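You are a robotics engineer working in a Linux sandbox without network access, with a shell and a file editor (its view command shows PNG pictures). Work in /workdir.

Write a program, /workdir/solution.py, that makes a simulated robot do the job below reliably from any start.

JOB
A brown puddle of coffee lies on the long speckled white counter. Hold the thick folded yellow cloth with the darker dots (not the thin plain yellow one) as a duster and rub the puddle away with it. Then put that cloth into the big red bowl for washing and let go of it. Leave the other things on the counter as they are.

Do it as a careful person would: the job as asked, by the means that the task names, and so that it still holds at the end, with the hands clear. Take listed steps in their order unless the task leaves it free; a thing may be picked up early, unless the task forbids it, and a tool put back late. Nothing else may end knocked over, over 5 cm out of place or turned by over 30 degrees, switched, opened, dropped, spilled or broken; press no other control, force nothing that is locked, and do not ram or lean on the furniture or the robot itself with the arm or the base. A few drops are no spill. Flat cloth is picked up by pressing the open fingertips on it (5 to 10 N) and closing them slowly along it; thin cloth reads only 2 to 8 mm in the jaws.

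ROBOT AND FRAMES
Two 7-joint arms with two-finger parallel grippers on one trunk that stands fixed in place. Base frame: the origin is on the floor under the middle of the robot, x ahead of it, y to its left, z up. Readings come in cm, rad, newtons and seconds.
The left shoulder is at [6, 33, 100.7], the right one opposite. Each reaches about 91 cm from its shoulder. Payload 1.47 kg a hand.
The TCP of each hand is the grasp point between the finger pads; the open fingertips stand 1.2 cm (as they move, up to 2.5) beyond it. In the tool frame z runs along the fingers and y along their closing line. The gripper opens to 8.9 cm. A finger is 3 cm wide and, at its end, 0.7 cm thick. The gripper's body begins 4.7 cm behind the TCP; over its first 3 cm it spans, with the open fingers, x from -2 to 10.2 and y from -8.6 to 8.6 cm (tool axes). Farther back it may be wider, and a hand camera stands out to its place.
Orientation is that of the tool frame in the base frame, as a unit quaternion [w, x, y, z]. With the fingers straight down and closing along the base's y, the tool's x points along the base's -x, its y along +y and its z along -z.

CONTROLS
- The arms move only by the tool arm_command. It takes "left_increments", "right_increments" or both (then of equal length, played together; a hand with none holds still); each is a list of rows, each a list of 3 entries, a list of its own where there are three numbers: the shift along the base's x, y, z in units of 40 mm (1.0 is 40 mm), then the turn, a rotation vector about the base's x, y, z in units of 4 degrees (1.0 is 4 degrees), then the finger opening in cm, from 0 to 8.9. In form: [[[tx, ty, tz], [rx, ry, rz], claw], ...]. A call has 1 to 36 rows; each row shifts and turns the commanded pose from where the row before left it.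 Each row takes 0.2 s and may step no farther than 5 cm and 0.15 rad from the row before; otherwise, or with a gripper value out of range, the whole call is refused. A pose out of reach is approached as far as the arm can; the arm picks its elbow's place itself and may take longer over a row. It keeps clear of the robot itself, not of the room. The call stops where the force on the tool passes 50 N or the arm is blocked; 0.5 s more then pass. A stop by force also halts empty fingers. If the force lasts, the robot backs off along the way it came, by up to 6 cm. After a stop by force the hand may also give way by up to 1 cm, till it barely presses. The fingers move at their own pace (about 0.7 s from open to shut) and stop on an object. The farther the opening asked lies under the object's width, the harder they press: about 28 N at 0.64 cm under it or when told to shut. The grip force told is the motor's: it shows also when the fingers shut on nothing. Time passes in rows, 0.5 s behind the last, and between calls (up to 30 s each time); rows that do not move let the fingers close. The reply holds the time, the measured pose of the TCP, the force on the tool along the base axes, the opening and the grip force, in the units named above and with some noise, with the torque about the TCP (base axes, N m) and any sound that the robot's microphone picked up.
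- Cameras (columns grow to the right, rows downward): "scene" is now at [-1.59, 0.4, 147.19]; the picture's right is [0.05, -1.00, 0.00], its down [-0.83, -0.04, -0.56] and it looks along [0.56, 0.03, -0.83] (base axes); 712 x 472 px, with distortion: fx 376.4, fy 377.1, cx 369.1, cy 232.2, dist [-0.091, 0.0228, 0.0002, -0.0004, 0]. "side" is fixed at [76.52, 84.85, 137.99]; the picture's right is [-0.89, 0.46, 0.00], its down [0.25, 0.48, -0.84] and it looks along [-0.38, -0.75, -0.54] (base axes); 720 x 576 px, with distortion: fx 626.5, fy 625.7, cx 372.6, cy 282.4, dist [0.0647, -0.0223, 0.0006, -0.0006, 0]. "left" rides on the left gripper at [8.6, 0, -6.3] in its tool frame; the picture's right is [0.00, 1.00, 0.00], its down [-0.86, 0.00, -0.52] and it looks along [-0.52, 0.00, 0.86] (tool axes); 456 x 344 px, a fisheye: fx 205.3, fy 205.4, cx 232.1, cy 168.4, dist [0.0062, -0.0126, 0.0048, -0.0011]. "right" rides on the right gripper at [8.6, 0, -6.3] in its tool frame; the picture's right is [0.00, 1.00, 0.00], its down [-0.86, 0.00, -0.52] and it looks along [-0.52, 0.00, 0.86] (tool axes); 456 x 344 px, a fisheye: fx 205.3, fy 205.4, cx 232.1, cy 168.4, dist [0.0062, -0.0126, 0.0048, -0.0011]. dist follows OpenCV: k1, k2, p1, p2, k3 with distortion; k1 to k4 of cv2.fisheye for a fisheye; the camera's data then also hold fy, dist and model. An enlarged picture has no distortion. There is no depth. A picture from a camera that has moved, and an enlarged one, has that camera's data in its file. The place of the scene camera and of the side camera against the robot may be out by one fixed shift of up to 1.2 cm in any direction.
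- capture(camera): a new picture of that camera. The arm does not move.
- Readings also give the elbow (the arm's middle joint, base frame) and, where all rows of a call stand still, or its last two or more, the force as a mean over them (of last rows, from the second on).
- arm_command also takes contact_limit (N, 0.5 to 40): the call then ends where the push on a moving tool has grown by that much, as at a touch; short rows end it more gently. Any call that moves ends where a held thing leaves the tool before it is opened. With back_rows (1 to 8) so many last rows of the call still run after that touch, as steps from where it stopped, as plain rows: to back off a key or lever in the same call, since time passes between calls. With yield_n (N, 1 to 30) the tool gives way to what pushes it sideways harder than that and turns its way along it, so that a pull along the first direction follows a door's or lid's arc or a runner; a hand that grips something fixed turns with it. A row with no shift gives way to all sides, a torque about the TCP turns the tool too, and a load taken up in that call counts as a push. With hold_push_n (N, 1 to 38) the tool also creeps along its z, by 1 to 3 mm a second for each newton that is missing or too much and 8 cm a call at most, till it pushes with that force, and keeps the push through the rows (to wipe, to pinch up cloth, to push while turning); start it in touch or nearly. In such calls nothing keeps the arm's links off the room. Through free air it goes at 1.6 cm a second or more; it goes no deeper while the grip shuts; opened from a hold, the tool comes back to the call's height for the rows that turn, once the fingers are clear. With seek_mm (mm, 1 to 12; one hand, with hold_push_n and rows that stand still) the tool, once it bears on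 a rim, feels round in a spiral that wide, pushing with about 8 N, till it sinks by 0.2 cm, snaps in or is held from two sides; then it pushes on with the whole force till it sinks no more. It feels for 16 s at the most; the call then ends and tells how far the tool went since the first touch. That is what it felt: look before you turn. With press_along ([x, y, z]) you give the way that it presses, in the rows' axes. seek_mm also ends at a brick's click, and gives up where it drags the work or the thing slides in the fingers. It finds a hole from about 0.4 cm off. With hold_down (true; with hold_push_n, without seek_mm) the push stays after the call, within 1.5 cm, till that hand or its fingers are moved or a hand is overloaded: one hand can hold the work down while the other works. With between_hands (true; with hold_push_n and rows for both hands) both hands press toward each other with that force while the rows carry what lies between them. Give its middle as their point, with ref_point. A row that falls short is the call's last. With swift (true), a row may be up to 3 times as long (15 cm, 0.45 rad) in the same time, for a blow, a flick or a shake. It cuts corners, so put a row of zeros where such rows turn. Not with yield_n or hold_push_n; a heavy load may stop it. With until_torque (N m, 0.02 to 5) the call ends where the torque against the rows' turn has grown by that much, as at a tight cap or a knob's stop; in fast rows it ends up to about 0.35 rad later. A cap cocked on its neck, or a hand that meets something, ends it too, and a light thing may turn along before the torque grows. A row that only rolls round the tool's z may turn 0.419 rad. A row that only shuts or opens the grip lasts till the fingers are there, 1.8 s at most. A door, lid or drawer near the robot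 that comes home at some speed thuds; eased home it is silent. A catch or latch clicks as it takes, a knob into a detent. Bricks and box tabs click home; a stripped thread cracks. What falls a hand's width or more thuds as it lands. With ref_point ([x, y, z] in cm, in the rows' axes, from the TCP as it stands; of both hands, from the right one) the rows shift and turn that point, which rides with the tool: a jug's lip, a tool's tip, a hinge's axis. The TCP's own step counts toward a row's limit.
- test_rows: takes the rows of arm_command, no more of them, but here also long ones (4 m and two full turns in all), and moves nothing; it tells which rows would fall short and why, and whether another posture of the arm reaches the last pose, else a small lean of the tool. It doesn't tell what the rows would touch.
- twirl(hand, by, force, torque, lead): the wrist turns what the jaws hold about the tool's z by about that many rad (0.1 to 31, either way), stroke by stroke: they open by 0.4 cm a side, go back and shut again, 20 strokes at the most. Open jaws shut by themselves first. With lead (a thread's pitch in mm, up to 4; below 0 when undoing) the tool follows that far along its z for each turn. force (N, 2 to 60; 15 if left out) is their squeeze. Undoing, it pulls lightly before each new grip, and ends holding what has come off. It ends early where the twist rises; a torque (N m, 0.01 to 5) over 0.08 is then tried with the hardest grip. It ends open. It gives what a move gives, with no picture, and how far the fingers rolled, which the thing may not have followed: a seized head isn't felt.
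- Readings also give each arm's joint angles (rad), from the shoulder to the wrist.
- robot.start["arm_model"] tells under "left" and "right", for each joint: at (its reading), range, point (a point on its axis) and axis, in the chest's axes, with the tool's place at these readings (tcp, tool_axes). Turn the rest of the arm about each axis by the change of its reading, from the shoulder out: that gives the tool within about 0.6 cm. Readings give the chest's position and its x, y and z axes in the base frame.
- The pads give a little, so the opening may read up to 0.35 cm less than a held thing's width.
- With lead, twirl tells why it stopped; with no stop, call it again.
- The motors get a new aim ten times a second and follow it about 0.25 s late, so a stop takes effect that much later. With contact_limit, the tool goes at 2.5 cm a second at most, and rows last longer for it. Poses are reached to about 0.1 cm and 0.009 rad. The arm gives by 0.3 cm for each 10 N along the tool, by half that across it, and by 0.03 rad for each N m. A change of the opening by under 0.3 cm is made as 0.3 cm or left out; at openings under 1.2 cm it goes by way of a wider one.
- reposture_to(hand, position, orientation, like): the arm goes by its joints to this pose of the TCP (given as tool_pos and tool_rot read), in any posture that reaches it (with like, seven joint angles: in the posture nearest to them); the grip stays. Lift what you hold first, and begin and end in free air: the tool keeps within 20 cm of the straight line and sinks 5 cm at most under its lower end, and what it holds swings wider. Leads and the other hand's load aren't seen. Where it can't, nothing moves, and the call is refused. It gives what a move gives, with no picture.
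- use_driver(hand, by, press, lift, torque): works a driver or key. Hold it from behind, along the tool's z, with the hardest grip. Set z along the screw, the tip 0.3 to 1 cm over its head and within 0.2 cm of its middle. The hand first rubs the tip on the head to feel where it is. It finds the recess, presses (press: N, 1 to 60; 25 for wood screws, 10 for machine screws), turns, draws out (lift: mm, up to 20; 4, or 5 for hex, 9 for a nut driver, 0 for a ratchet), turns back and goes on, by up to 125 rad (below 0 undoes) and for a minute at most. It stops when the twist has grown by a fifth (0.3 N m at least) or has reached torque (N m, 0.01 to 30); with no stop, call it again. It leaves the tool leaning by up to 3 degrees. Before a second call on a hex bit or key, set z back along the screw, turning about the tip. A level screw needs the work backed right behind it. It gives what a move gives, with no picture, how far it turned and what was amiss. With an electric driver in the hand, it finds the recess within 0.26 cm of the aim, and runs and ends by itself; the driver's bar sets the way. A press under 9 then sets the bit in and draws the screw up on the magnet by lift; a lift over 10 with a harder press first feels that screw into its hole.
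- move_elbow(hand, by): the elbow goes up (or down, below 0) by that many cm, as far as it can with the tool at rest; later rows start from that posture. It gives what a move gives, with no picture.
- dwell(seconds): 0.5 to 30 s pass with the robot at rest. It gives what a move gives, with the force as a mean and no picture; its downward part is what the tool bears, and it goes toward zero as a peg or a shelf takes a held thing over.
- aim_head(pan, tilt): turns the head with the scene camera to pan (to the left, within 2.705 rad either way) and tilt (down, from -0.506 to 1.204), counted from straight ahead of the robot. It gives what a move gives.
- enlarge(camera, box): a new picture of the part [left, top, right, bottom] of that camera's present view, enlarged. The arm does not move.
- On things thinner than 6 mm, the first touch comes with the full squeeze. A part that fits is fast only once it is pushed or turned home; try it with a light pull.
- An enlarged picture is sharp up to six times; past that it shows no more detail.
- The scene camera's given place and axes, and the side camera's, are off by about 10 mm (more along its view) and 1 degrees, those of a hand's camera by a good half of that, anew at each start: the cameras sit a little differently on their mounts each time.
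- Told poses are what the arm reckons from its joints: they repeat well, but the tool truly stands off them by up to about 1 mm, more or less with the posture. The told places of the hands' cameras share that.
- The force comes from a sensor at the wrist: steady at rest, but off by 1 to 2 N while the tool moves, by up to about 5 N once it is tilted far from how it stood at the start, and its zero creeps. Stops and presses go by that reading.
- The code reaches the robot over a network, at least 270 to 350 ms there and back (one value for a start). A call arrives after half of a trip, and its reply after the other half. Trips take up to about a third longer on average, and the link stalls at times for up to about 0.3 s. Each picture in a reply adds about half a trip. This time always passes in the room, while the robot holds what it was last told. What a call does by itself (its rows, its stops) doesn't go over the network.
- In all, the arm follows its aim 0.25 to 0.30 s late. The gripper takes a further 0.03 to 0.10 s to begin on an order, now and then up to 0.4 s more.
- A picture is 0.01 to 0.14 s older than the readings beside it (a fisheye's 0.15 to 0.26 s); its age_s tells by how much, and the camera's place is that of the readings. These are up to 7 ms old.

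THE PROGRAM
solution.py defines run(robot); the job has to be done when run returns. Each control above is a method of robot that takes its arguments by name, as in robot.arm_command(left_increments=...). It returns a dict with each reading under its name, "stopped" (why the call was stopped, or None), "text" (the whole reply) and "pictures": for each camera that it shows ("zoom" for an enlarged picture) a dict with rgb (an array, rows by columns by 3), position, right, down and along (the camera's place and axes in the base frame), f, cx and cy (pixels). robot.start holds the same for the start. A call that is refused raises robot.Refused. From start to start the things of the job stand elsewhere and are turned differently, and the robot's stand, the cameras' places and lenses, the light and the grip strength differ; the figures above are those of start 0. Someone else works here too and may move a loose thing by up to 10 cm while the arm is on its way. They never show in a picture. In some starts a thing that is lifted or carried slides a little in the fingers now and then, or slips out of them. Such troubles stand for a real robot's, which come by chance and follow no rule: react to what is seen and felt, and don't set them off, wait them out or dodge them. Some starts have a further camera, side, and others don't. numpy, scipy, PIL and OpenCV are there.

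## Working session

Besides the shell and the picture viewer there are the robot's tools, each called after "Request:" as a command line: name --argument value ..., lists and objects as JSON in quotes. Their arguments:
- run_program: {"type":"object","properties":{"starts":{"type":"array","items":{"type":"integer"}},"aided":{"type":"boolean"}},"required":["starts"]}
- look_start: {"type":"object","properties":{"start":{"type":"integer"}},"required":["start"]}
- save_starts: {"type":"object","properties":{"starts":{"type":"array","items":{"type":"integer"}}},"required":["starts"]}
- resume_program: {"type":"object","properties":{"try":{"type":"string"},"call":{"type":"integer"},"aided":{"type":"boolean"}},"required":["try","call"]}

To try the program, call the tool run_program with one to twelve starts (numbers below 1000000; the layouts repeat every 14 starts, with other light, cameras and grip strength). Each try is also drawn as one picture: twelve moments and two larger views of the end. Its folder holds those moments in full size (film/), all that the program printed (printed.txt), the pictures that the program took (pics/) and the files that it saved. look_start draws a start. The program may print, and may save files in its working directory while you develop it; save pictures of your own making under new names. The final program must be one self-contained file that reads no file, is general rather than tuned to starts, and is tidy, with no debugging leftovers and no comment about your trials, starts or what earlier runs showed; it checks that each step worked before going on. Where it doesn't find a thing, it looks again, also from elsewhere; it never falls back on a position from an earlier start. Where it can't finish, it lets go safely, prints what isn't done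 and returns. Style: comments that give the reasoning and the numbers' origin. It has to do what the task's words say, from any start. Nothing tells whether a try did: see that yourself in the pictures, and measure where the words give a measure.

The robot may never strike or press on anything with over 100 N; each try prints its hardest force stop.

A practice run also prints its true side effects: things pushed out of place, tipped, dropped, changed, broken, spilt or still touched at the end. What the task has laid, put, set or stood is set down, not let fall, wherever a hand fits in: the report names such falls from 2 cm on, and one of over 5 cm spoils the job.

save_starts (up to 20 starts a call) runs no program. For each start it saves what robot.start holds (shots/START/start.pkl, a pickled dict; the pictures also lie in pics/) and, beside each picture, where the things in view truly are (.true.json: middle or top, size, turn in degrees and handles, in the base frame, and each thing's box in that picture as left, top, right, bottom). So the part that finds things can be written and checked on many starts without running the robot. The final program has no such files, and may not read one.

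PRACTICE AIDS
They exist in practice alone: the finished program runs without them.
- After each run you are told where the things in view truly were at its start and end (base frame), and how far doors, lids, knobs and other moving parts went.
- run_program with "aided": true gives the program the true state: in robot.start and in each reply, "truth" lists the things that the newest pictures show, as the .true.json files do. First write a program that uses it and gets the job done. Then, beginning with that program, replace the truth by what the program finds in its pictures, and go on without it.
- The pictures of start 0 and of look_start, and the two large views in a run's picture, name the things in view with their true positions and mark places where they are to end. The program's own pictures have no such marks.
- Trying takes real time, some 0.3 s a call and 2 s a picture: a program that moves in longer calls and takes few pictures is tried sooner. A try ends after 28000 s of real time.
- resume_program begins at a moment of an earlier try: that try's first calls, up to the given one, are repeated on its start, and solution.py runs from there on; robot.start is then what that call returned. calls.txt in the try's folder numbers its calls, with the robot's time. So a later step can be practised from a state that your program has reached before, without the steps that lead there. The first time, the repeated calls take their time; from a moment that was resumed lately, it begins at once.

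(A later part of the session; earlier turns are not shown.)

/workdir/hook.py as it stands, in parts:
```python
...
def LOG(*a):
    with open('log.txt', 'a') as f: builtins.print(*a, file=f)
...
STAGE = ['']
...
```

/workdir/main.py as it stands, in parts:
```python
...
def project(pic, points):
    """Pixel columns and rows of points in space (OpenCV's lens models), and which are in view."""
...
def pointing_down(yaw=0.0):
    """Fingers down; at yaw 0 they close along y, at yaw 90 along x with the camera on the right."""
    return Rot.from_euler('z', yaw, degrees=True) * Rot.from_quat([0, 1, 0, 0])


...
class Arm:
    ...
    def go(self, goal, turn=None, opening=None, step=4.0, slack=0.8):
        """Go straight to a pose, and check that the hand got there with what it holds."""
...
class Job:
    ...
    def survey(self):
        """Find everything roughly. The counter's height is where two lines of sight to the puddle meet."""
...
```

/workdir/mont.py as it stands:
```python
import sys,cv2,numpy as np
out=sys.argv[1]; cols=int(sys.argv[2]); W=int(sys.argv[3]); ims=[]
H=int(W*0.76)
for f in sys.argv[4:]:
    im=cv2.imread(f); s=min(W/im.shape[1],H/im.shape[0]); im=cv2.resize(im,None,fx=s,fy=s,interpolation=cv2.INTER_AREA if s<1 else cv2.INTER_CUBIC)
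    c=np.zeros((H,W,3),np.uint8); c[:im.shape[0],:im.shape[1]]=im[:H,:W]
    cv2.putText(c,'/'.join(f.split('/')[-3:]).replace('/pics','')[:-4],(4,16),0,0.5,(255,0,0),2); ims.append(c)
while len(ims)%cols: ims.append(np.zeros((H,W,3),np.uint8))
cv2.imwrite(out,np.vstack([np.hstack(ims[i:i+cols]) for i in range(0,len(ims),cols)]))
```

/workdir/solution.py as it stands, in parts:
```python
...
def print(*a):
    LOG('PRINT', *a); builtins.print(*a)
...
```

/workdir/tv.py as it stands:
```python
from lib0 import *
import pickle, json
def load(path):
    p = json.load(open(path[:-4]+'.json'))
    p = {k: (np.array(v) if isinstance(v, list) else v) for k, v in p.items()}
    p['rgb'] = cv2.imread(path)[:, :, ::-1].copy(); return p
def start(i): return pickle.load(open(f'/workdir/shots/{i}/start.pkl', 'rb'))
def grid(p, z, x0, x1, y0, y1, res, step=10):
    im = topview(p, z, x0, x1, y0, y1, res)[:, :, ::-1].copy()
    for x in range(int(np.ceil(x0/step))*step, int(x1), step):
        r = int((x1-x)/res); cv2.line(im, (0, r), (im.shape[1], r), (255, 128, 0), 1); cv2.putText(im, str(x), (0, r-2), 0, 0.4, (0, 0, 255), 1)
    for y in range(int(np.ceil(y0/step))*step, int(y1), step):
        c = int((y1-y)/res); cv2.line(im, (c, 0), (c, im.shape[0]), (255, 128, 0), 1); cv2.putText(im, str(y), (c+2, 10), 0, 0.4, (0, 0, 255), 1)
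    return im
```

View /workdir/v/a.png

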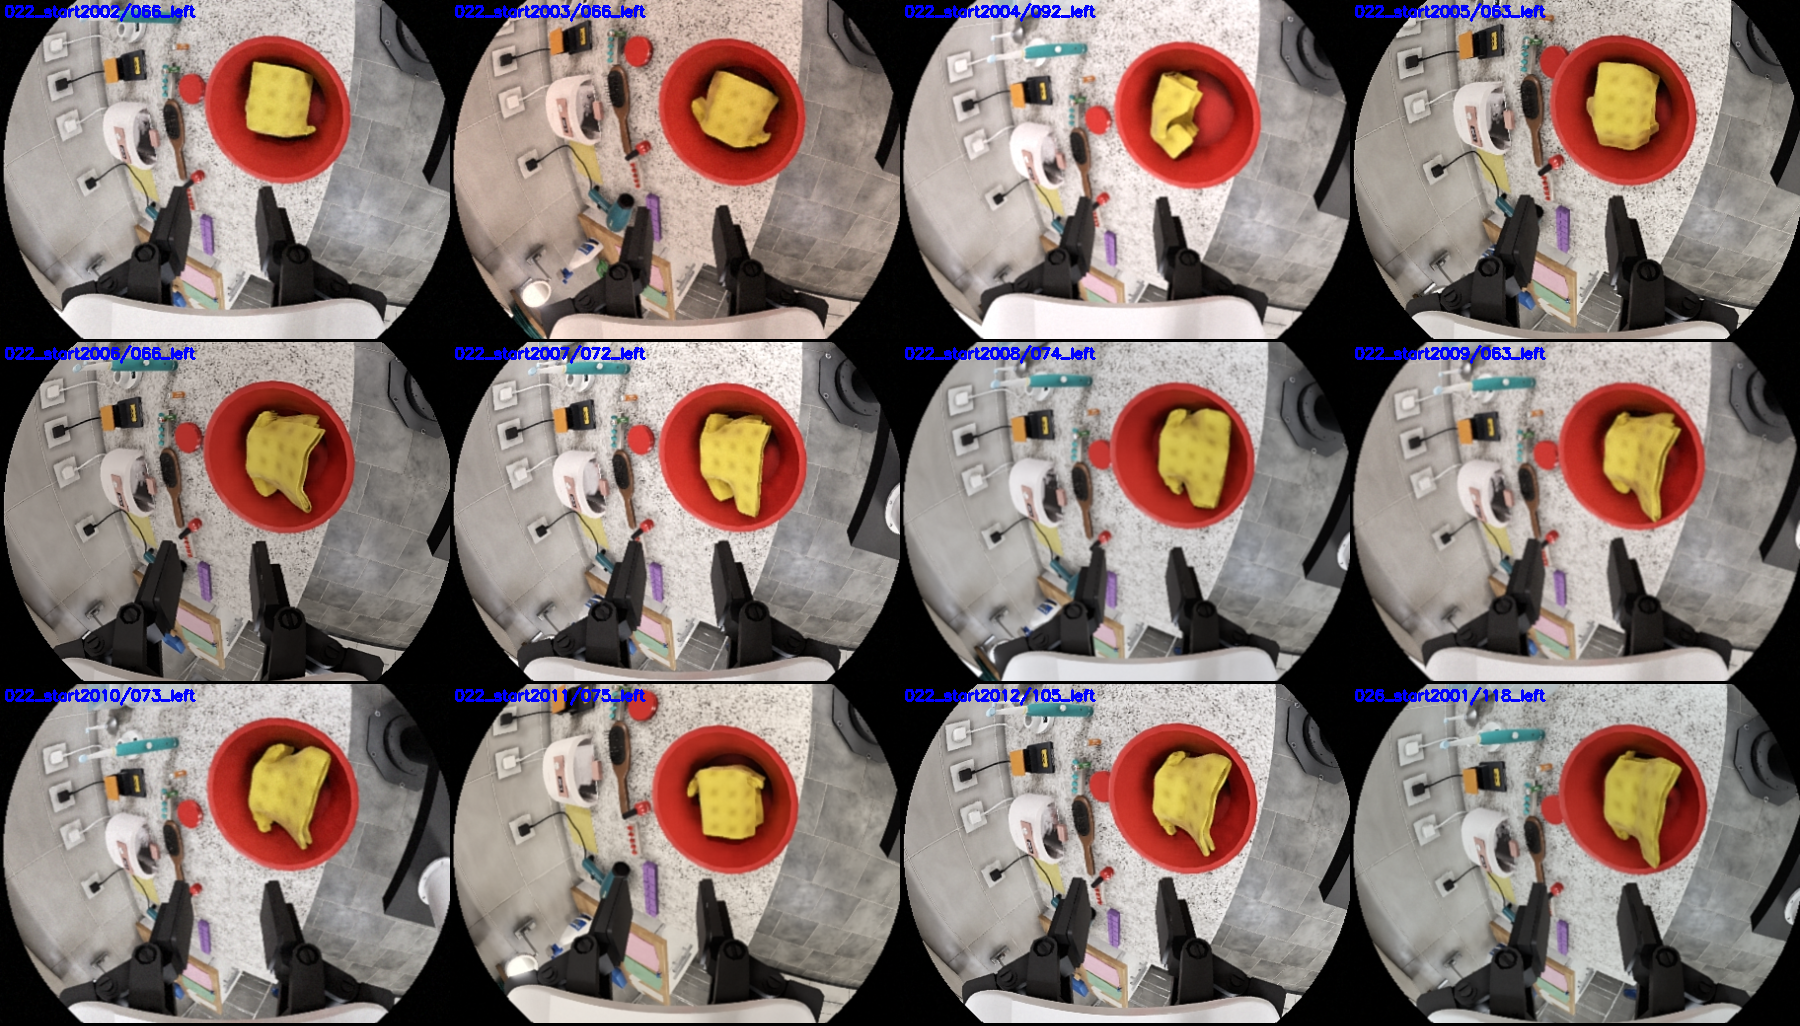

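```bash
cd /workdir && tail -3 runs/022_start2009/calls.txt; grep find_bowl runs/022_start2009/log.txt | tail -1; cat > exp4.py <<'EOF'

def run(robot):
    j = Job(robot); j.top = 80.05
    sideways = Rot.from_euler('x', 85, degrees=True) * pointing_down(-90)
    j.right.go([53, -25, 100], sideways, slack=6)
    j.right.go([53, -10, 100], sideways, slack=6)
    r = robot.capture(camera='right'); p = r['pictures']['right']
    u, v, _ = project(p, np.array([[52.4, 25.8, 87.]])); u, v = int(u[0]), int(v[0])
    robot.enlarge(camera='right', box=[u - 80, v - 60, u + 80, v + 60])
    t = r['truth']; t = t['things'] if isinstance(t, dict) else t
    print([a for a in t if a['name'] in ('folded cleaning cloth', 'drip bowl')])
EOF
cat main.py exp4.py > solution.py
```

```text
47 108.0 s capture
48 112.0 s arm_command
49 113.0 s arm_command
    find_bowl [52.4 25.8]
```

Request:
resume_program --try "022_start2009" --call 49 --aided true

```text
start 2009: the program ran to its end; ended at 118 s after 4 calls; force stops 0; side effects: none; picture: runs/027_start2009/film.png
truly, at the start (base frame, cm): folded cleaning cloth middle [51.2, -28.6, 81.0], turned -23.0 degrees; drip bowl middle [52.0, 25.8, 84.5], turned 72.0 degrees; worn toothbrush head middle [75.8, 13.0, 99.2], turned -90.0 degrees; fabric plasters box middle [70.1, -6.9, 85.0], turned -89.0 degrees
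truly, at the end (base frame, cm): folded cleaning cloth middle [51.5, 26.2, 85.3], turned -1.0 degrees; drip bowl middle [52.1, 25.8, 84.5], turned 72.0 degrees; fabric plasters box middle [70.1, -6.9, 85.0], turned -89.0 degrees; measuring jug middle [72.4, 0.2, 85.8], turned 20.0 degrees; folded glasses middle [74.0, -18.0, 82.1], turned -100.0 degrees; worn toothbrush head middle [75.8, 13.0, 99.2], turned -90.0 degrees; bangle middle [72.0, -28.8, 80.8], turned 180.0 degrees; electric toothbrush button middle [74.3, 13.0, 89.0], slid to -0.0 (shut 0.0, open 0.3); electric toothbrush middle [76.0, 13.0, 87.8], turned -90.0 degrees; ultrasonic cleaner start button middle [85.3, -14.5, 85.5], slid to -0.0 (shut 0.0, open 0.3); counter top middle drawer middle [70.9, -2.0, 65.1], slid to 0.0 (shut 0.0, open 55.0); rechargeable battery middle [73.5, 20.0, 82.4], turned -90.0 degrees; ultrasonic cleaner middle [92.2, -10.0, 84.4], turned -90.0 degrees; ultrasonic cleaner lid middle [94.8, -10.0, 89.3], turned to -0.0 degrees (shut 0.0, open 105.0); toothbrush middle [77.8, -39.6, 80.8], turned -88.0 degrees
truly, parts that move: ultraviolet steriliser start button slides from 0 (shut) to 3 (open) mm: -0 at the start, -0 to -0 on the way, -0 at the end; wax warmer dial turns from 0 (shut) to 180 (open) degrees: -0 at the start, -0 to -0 on the way, -0 at the end; counter top middle drawer slides from 0 (shut) to 550 (open) mm: 0 at the start, 0 to 0 on the way, 0 at the end; counter top right drawer slides from 0 (shut) to 550 (open) mm: 0 at the start, 0 to 0 on the way, 0 at the end; ultraviolet steriliser lid turns from 0 (shut) to 105 (open) degrees: -0 at the start, -0 to -0 on the way, -0 at the end; electric toothbrush button slides from 0 (shut) to 3 (open) mm: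 -0 at the start, -0 to -0 on the way, -0 at the end; wax pot handle turns from -90 (shut) to 90 (open) degrees: -90 at the start, -90 to -90 on the way, -90 at the end; powder compact lid turns from 0 (shut) to 115 (open) degrees: -0 at the start, -0 to -0 on the way, -0 at the end
[{'name': 'folded cleaning cloth', 'centre': [51.5, 26.2, 85.3], 'size': [16.1, 16.8, 2.0], 'yaw': -1.0, 'tilt': 9, 'foot_top_z': [78.7, 91.9]}, {'name': 'drip bowl', 'centre': [52.1, 25.8, 84.5], 'size': [22.4, 21.8, 9.1], 'yaw': 72.0, 'tilt': 0, 'foot_top_z': [80.0, 89.1]}]
```

```bash
cd /workdir && python3 mont.py v/a.png 2 800 $(ls runs/027_start2009/pics/*.png | tail -2)
```

```text
(no output)
```

View /workdir/v/a.png

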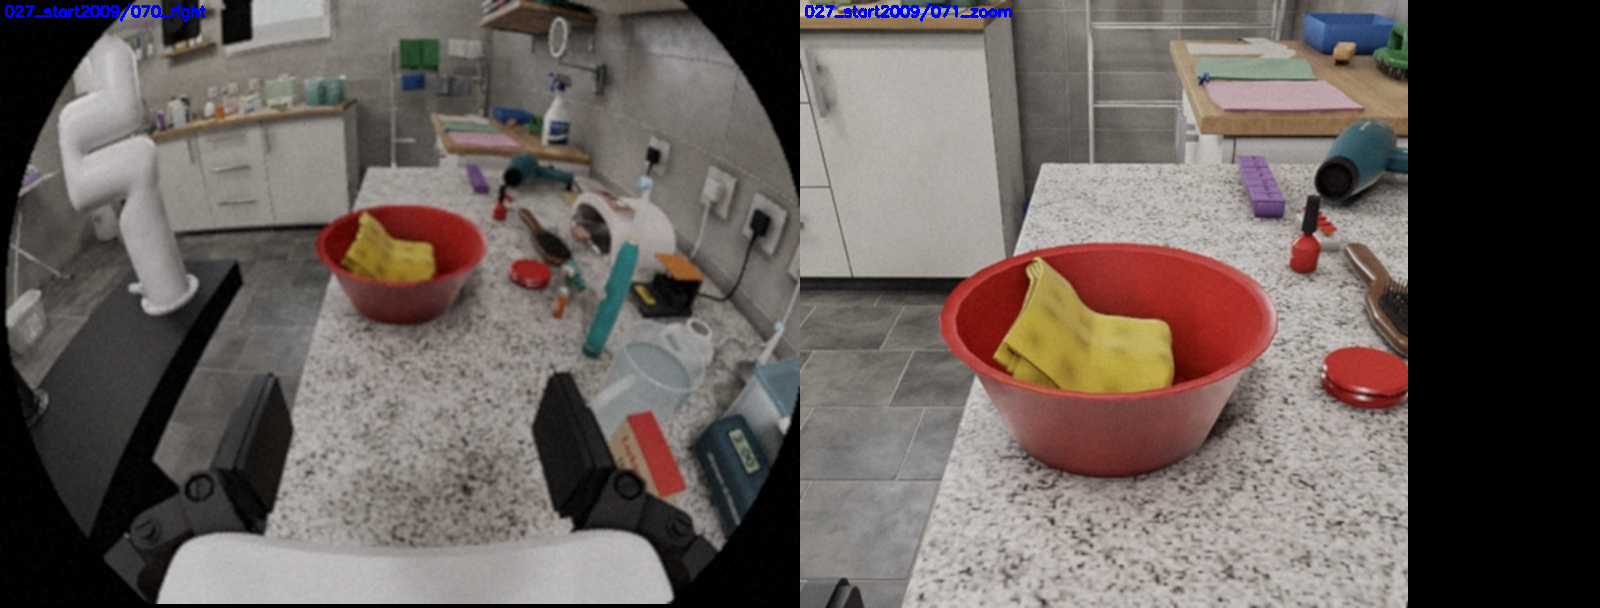

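Request:
save_starts --starts '[3001,3002,3003,3004,3005,3006,3007,3008,3009,3010,3011,3012,3013,3014,3015,3016,3017,3018,3019,3020]'

```text
shots/3001: start.pkl, pics/000_scene.true.json, pics/000_right.true.json, pics/000_left.true.json, pics/000_side.true.json
shots/3002: start.pkl, pics/000_scene.true.json, pics/000_right.true.json, pics/000_left.true.json, pics/000_side.true.json
shots/3003: start.pkl, pics/000_scene.true.json, pics/000_right.true.json, pics/000_left.true.json, pics/000_side.true.json
shots/3004: start.pkl, pics/000_scene.true.json, pics/000_right.true.json, pics/000_left.true.json, pics/000_side.true.json
shots/3005: start.pkl, pics/000_scene.true.json, pics/000_right.true.json, pics/000_left.true.json, pics/000_side.true.json
shots/3006: start.pkl, pics/000_scene.true.json, pics/000_right.true.json, pics/000_left.true.json, pics/000_side.true.json
shots/3007: start.pkl, pics/000_scene.true.json, pics/000_right.true.json, pics/000_left.true.json, pics/000_side.true.json
shots/3008: start.pkl, pics/000_scene.true.json, pics/000_right.true.json, pics/000_left.true.json, pics/000_side.true.json
shots/3009: start.pkl, pics/000_scene.true.json, pics/000_right.true.json, pics/000_left.true.json, pics/000_side.true.json
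shots/3010: start.pkl, pics/000_scene.true.json, pics/000_right.true.json, pics/000_left.true.json, pics/000_side.true.json
shots/3011: start.pkl, pics/000_scene.true.json, pics/000_right.true.json, pics/000_left.true.json, pics/000_side.true.json
shots/3012: start.pkl, pics/000_scene.true.json, pics/000_right.true.json, pics/000_left.true.json, pics/000_side.true.json
shots/3013: start.pkl, pics/000_scene.true.json, pics/000_right.true.json, pics/000_left.true.json, pics/000_side.true.json
shots/3014: start.pkl, pics/000_scene.true.json, pics/000_right.true.json, pics/000_left.true.json, pics/000_side.true.json
shots/3015: start.pkl, pics/000_scene.true.json, pics/000_right.true.json, pics/000_left.true.json, pics/000_side.true.json
shots/3016: start.pkl, pics/000_scene.true.json, pics/000_right.true.json, pics/000_left.true.json, pics/000_side.true.json
shots/3017: start.pkl, pics/000_scene.true.json, pics/000_right.true.json, pics/000_left.true.json, pics/000_side.true.json
shots/3018: start.pkl, pics/000_scene.true.json, pics/000_right.true.json, pics/000_left.true.json, pics/000_side.true.json
shots/3019: start.pkl, pics/000_scene.true.json, pics/000_right.true.json, pics/000_left.true.json, pics/000_side.true.json
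shots/3020: start.pkl, pics/000_scene.true.json, pics/000_right.true.json, pics/000_left.true.json, pics/000_side.true.json
```

Request:
save_starts --starts '[3021,3022,3023,3024,3025,3026,3027,3028,3029,3030,3031,3032,3033,3034,3035,3036,3037,3038,3039,3040]'

```text
shots/3021: start.pkl, pics/000_scene.true.json, pics/000_right.true.json, pics/000_left.true.json, pics/000_side.true.json
shots/3022: start.pkl, pics/000_scene.true.json, pics/000_right.true.json, pics/000_left.true.json, pics/000_side.true.json
shots/3023: start.pkl, pics/000_scene.true.json, pics/000_right.true.json, pics/000_left.true.json, pics/000_side.true.json
shots/3024: start.pkl, pics/000_scene.true.json, pics/000_right.true.json, pics/000_left.true.json, pics/000_side.true.json
shots/3025: start.pkl, pics/000_scene.true.json, pics/000_right.true.json, pics/000_left.true.json, pics/000_side.true.json
shots/3026: start.pkl, pics/000_scene.true.json, pics/000_right.true.json, pics/000_left.true.json, pics/000_side.true.json
shots/3027: start.pkl, pics/000_scene.true.json, pics/000_right.true.json, pics/000_left.true.json, pics/000_side.true.json
shots/3028: start.pkl, pics/000_scene.true.json, pics/000_right.true.json, pics/000_left.true.json, pics/000_side.true.json
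shots/3029: start.pkl, pics/000_scene.true.json, pics/000_right.true.json, pics/000_left.true.json, pics/000_side.true.json
shots/3030: start.pkl, pics/000_scene.true.json, pics/000_right.true.json, pics/000_left.true.json, pics/000_side.true.json
shots/3031: start.pkl, pics/000_scene.true.json, pics/000_right.true.json, pics/000_left.true.json, pics/000_side.true.json
shots/3032: start.pkl, pics/000_scene.true.json, pics/000_right.true.json, pics/000_left.true.json, pics/000_side.true.json
shots/3033: start.pkl, pics/000_scene.true.json, pics/000_right.true.json, pics/000_left.true.json, pics/000_side.true.json
shots/3034: start.pkl, pics/000_scene.true.json, pics/000_right.true.json, pics/000_left.true.json, pics/000_side.true.json
shots/3035: start.pkl, pics/000_scene.true.json, pics/000_right.true.json, pics/000_left.true.json, pics/000_side.true.json
shots/3036: start.pkl, pics/000_scene.true.json, pics/000_right.true.json, pics/000_left.true.json, pics/000_side.true.json
shots/3037: start.pkl, pics/000_scene.true.json, pics/000_right.true.json, pics/000_left.true.json, pics/000_side.true.json
shots/3038: start.pkl, pics/000_scene.true.json, pics/000_right.true.json, pics/000_left.true.json, pics/000_side.true.json
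shots/3039: start.pkl, pics/000_scene.true.json, pics/000_right.true.json, pics/000_left.true.json, pics/000_side.true.json
shots/3040: start.pkl, pics/000_scene.true.json, pics/000_right.true.json, pics/000_left.true.json, pics/000_side.true.json
```

```bash
cd /workdir && cat t3.py; ls shots | wc -l
```

```text
from main import *
from tv import start
class R: pass
for i in range(20):
    r=R(); r.start=start(i); j=Job(r); j.survey()
60
```

```bash
cd /workdir && cat > t7.py <<'EOF'
from main import *
from tv import start
import json, glob, sys
from multiprocessing import Pool
np.set_printoptions(precision=1, suppress=True)
class R: pass
def one(i):
    r=R(); r.start=start(i); j=Job(r)
    T={}
    for f in glob.glob(f'shots/{i}/pics/*.true.json'):
        t=json.load(open(f)); t=t['things'] if isinstance(t,dict) else t
        for a in t: T[a['name']]=a
    try: j.survey()
    except AttributeError as e:
        import traceback; return f'{i} needs more views: '+[l for l in traceback.format_exc().split('\n') if 'self.search' in l][0].strip()[:60]
    c=np.array(T['folded cleaning cloth']['centre'][:2]); b=np.array(T['drip bowl']['centre'][:2])
    e=min((36,41,46), key=lambda v: abs(v+29.1-T['fabric plasters box']['centre'][0])) if 'fabric plasters box' in T else np.nan
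    return f'{i} top {j.top-80:+.1f} edge {j.edge-e:+.1f} cloth {j.cloth-c} bowl {j.bowl-b} puddle {j.puddle.mean(0)-[e,0]} n {len(j.puddle)} | cloth rel {c-[e,0]} bowl rel {b-[e,0]}'
with Pool(4) as p:
    for l in p.map(one, range(3001,3041)): print(l)
EOF
time python3 t7.py
```

```text
3001 top -0.8 edge +0.1 cloth [ 0.5 -0.8] bowl [-0.3 -0.4] puddle [15.  -2.2] n 1553 | cloth rel [ 15.1 -20.1] bowl rel [ 9.5 29.6]
3002 top +0.3 edge +nan cloth [-0.6 -0.5] bowl [-0.6 -0.6] puddle [ nan -6.6] n 1225 | cloth rel [  nan -48.3] bowl rel [nan 21.]
3003 top +0.3 edge +0.1 cloth [-0.3  0.1] bowl [-0.2  0. ] puddle [14.4 -2.2] n 1423 | cloth rel [ 10.2 -28.6] bowl rel [11.  25.8]
3004 top -0.0 edge +nan cloth [-0.9  2.4] bowl [-0.4 -0.1] puddle [ nan -1.7] n 1267 | cloth rel [  nan -40.6] bowl rel [ nan 21.5]
3005 top -0.2 edge +nan cloth [-1.1  0.1] bowl [-0.6  0.4] puddle [ nan -7.5] n 1283 | cloth rel [  nan -52.5] bowl rel [ nan 40.6]
3006 top -0.3 edge +nan cloth [-1.1 -0.4] bowl [-0.4 -0.8] puddle [ nan -2.7] n 1359 | cloth rel [  nan -26.7] bowl rel [ nan 28.2]
3007 top +0.2 edge +nan cloth [-1.5  0.6] bowl [-0.6 -0.9] puddle [ nan -2.9] n 1290 | cloth rel [ nan -39.] bowl rel [ nan 36.5]
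3008 top -1.2 edge +0.5 cloth [ 0.5 -0. ] bowl [0.2 0.6] puddle [14.8 -2.1] n 1406 | cloth rel [  8.6 -27.2] bowl rel [13. 23.]
3009 top -0.5 edge -0.2 cloth [-0.6 -0.2] bowl [-0.   0.2] puddle [14.1 -7.3] n 1383 | cloth rel [  7.7 -32.5] bowl rel [13. 18.]
3010 top +1.7 edge +nan cloth [-0.7  1. ] bowl [-1.1 -2. ] puddle [nan 2.5] n 1282 | cloth rel [  nan -37.7] bowl rel [ nan 35.8]
3011 top -0.8 edge +0.4 cloth [-0.2 -0.9] bowl [0.6 0.3] puddle [14.9 -2.8] n 1314 | cloth rel [ 11.3 -37. ] bowl rel [ 9.6 39.3]
3012 top -2.8 edge +nan cloth [ 1.  -1.3] bowl [0.2 0.9] puddle [nan 2.3] n 1342 | cloth rel [  nan -23.3] bowl rel [ nan 29.1]
3013 top -0.5 edge -0.3 cloth [-0.  -0.9] bowl [-0.5 -0.2] puddle [14.6 -2.4] n 1412 | cloth rel [ 13.3 -20.3] bowl rel [13.7 36.6]
3014 top +0.1 edge +nan cloth [-1.4  0.6] bowl [-0.5 -0.2] puddle [ nan -1.9] n 1328 | cloth rel [  nan -28.9] bowl rel [nan 30.]
3015 top +0.2 edge +nan cloth [-1.5  0.4] bowl [-0.7 -0.4] puddle [ nan -2.2] n 1267 | cloth rel [  nan -20.1] bowl rel [ nan 29.6]
3016 top +0.8 edge +nan cloth [-1.1  0.8] bowl [-0.  -0.8] puddle [ nan -7.6] n 1245 | cloth rel [  nan -48.3] bowl rel [nan 21.]
3017 top -0.4 edge +nan cloth [-0.6  0.4] bowl [-1.   0.2] puddle [ nan -2.2] n 1331 | cloth rel [  nan -28.6] bowl rel [ nan 25.8]
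3018 top -1.1 edge +0.6 cloth [-0.2  0.1] bowl [0.2 0.1] puddle [14.9 -2.1] n 1370 | cloth rel [  8.5 -40.6] bowl rel [ 9.2 21.5]
3019 top +0.6 edge +nan cloth [-1.7  1. ] bowl [-0.  -1.2] puddle [nan -8.] n 1218 | cloth rel [  nan -52.5] bowl rel [ nan 40.6]
3020 top -2.2 edge +nan cloth [ 0.6 -1.4] bowl [0.8 1.2] puddle [ nan -2.7] n 1467 | cloth rel [  nan -26.7] bowl rel [ nan 28.2]
3021 top -1.1 edge +nan cloth [-0.  -0.6] bowl [ 0.8 -0.3] puddle [ nan -3.3] n 1276 | cloth rel [ nan -39.] bowl rel [ nan 36.5]
3022 top -0.7 edge -0.3 cloth [-0.9  0.1] bowl [0.2 0. ] puddle [13.8 -2.4] n 1372 | cloth rel [  8.6 -27.2] bowl rel [13. 23.]
3023 top +0.7 edge -0.7 cloth [-1.2  0. ] bowl [-0.  -0.4] puddle [13.4 -7.6] n 1315 | cloth rel [  7.7 -32.5] bowl rel [13. 18.]
3024 top -1.0 edge +0.1 cloth [ 0.4 -1.1] bowl [0.7 1.4] puddle [14.8  2.8] n 1460 | cloth rel [ 11.3 -37.7] bowl rel [10.1 35.8]
3025 top +0.9 edge -1.9 cloth [-2.4  0.4] bowl [-0.  -2.5] puddle [12.2 -2. ] n 1245 | cloth rel [ 11.3 -37. ] bowl rel [ 9.6 39.3]
3026 top +0.1 edge +nan cloth [-1.7  0. ] bowl [-0.4 -1.5] puddle [nan 1.9] n 1231 | cloth rel [  nan -23.3] bowl rel [ nan 29.1]
3027 top -0.7 edge +nan cloth [-0.4 -0.7] bowl [ 0.5 -0.6] puddle [nan -3.] n 1372 | cloth rel [  nan -20.3] bowl rel [ nan 36.6]
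3028 top +0.2 edge +nan cloth [-1.5  0.2] bowl [-0.7 -1.4] puddle [ nan -2.9] n 1160 | cloth rel [  nan -28.9] bowl rel [nan 30.]
3029 top -0.7 edge +0.0 cloth [-0.8  0.1] bowl [ 0.7 -0.2] puddle [13.9 -2.5] n 1345 | cloth rel [ 15.1 -20.1] bowl rel [ 9.5 29.6]
3030 top -1.4 edge +nan cloth [ 0.3 -0.2] bowl [-0.2  0.4] puddle [ nan -7.1] n 1399 | cloth rel [  nan -48.3] bowl rel [nan 21.]
3031 top +0.3 edge +nan cloth [-0.4  0.7] bowl [-0.  0.] puddle [ nan -1.9] n 1355 | cloth rel [  nan -28.6] bowl rel [ nan 25.8]
3032 top +0.1 edge +nan cloth [-0.9  1.1] bowl [ 0.4 -0.1] puddle [ nan -2.4] n 1234 | cloth rel [  nan -40.6] bowl rel [ nan 21.5]
3033 top -1.8 edge -0.3 cloth [-0.4 -0.3] bowl [0.6 2.4] puddle [14.2 -6.9] n 1353 | cloth rel [ 12.5 -52.5] bowl rel [10.4 40.6]
3034 top +1.3 edge -0.1 cloth [-0.9  1.6] bowl [-1.6 -1. ] puddle [13.6 -2.1] n 1265 | cloth rel [  8.5 -26.7] bowl rel [12.8 28.2]
3035 top -0.1 edge -0.0 cloth [-1.1  0.6] bowl [ 0.6 -0.3] puddle [14.1 -2.4] n 1374 | cloth rel [ 12. -39.] bowl rel [11.  36.5]
3036 top -0.9 edge +0.2 cloth [-0.5 -0.1] bowl [0.2 0.2] puddle [14.3 -2.3] n 1355 | cloth rel [  8.6 -27.2] bowl rel [13. 23.]
3037 top +0.3 edge +nan cloth [-0.7  0.7] bowl [-1.  -0.2] puddle [ nan -7.3] n 1207 | cloth rel [  nan -32.5] bowl rel [nan 18.]
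3038 top +0.7 edge +nan cloth [-0.8  1. ] bowl [-1.3 -1. ] puddle [nan 2.7] n 1278 | cloth rel [  nan -37.7] bowl rel [ nan 35.8]
3039 top +2.5 edge +nan cloth [-3.3  2. ] bowl [-2.4 -3.5] puddle [ nan -2.7] n 1208 | cloth rel [ nan -37.] bowl rel [ nan 39.3]
3040 top -1.1 edge +nan cloth [-0.3  0.2] bowl [-0.2  0.9] puddle [nan 3.6] n 1424 | cloth rel [  nan -23.3] bowl rel [ nan 29.1]
real	0m7.062s
user	0m11.142s
sys	0m2.297s
```

```bash
cd /workdir && cat > drop.py <<'EOF'

# ---- emulated slip: opens the jaws once at a chosen part of the job
DROP = dict(done=False, n=0)
def TAMPER(robot, name, kw):
    if name != 'arm_command' or DROP['done'] or 'left_increments' not in kw: return None
    rng = np.random.default_rng(int(robot.start['pictures']['scene']['rgb'].sum()))
    stage, nth, lo, hi = PLANS[rng.integers(len(PLANS))]
    if STAGE[-1] != stage: return None
    DROP['n'] += 1
    if DROP['n'] != nth: return None
    rows = kw['left_increments']; f = rng.uniform(lo, hi); k = int(f * len(rows)); DROP['done'] = True
    rows = rows[:k] + [[r[0], r[1], 3.6] for r in rows[k:k + 3]]
    rows += [[[0, 0, 0], [0, 0, 0], 3.6]] * 3
    if stage == 'rub': rows += [[[-0.4, 0, 0.3], [0, 0, 0], 3.6]] * 3
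    rows += [[[0, 0, 0], [0, 0, 0], 0]] * 3
    rep = dict(robot.arm_command(left_increments=rows[:36])); rep['stopped'] = 'the held thing left the tool'
    builtins.print('DROP', stage, nth, 'f=%.2f' % f, rep['left_tool_pos']); LOG('DROP', stage, nth, f)
    return rep
EOF
(cat main.py hook.py drop.py; echo "PLANS=[('rub',3,0.1,0.8),('put_in_bowl',1,0.4,0.95),('put_in_bowl',2,0.3,0.9),('put_in_bowl',2,0.5,0.9)]") > solution.py
```

```text
(no output)
```

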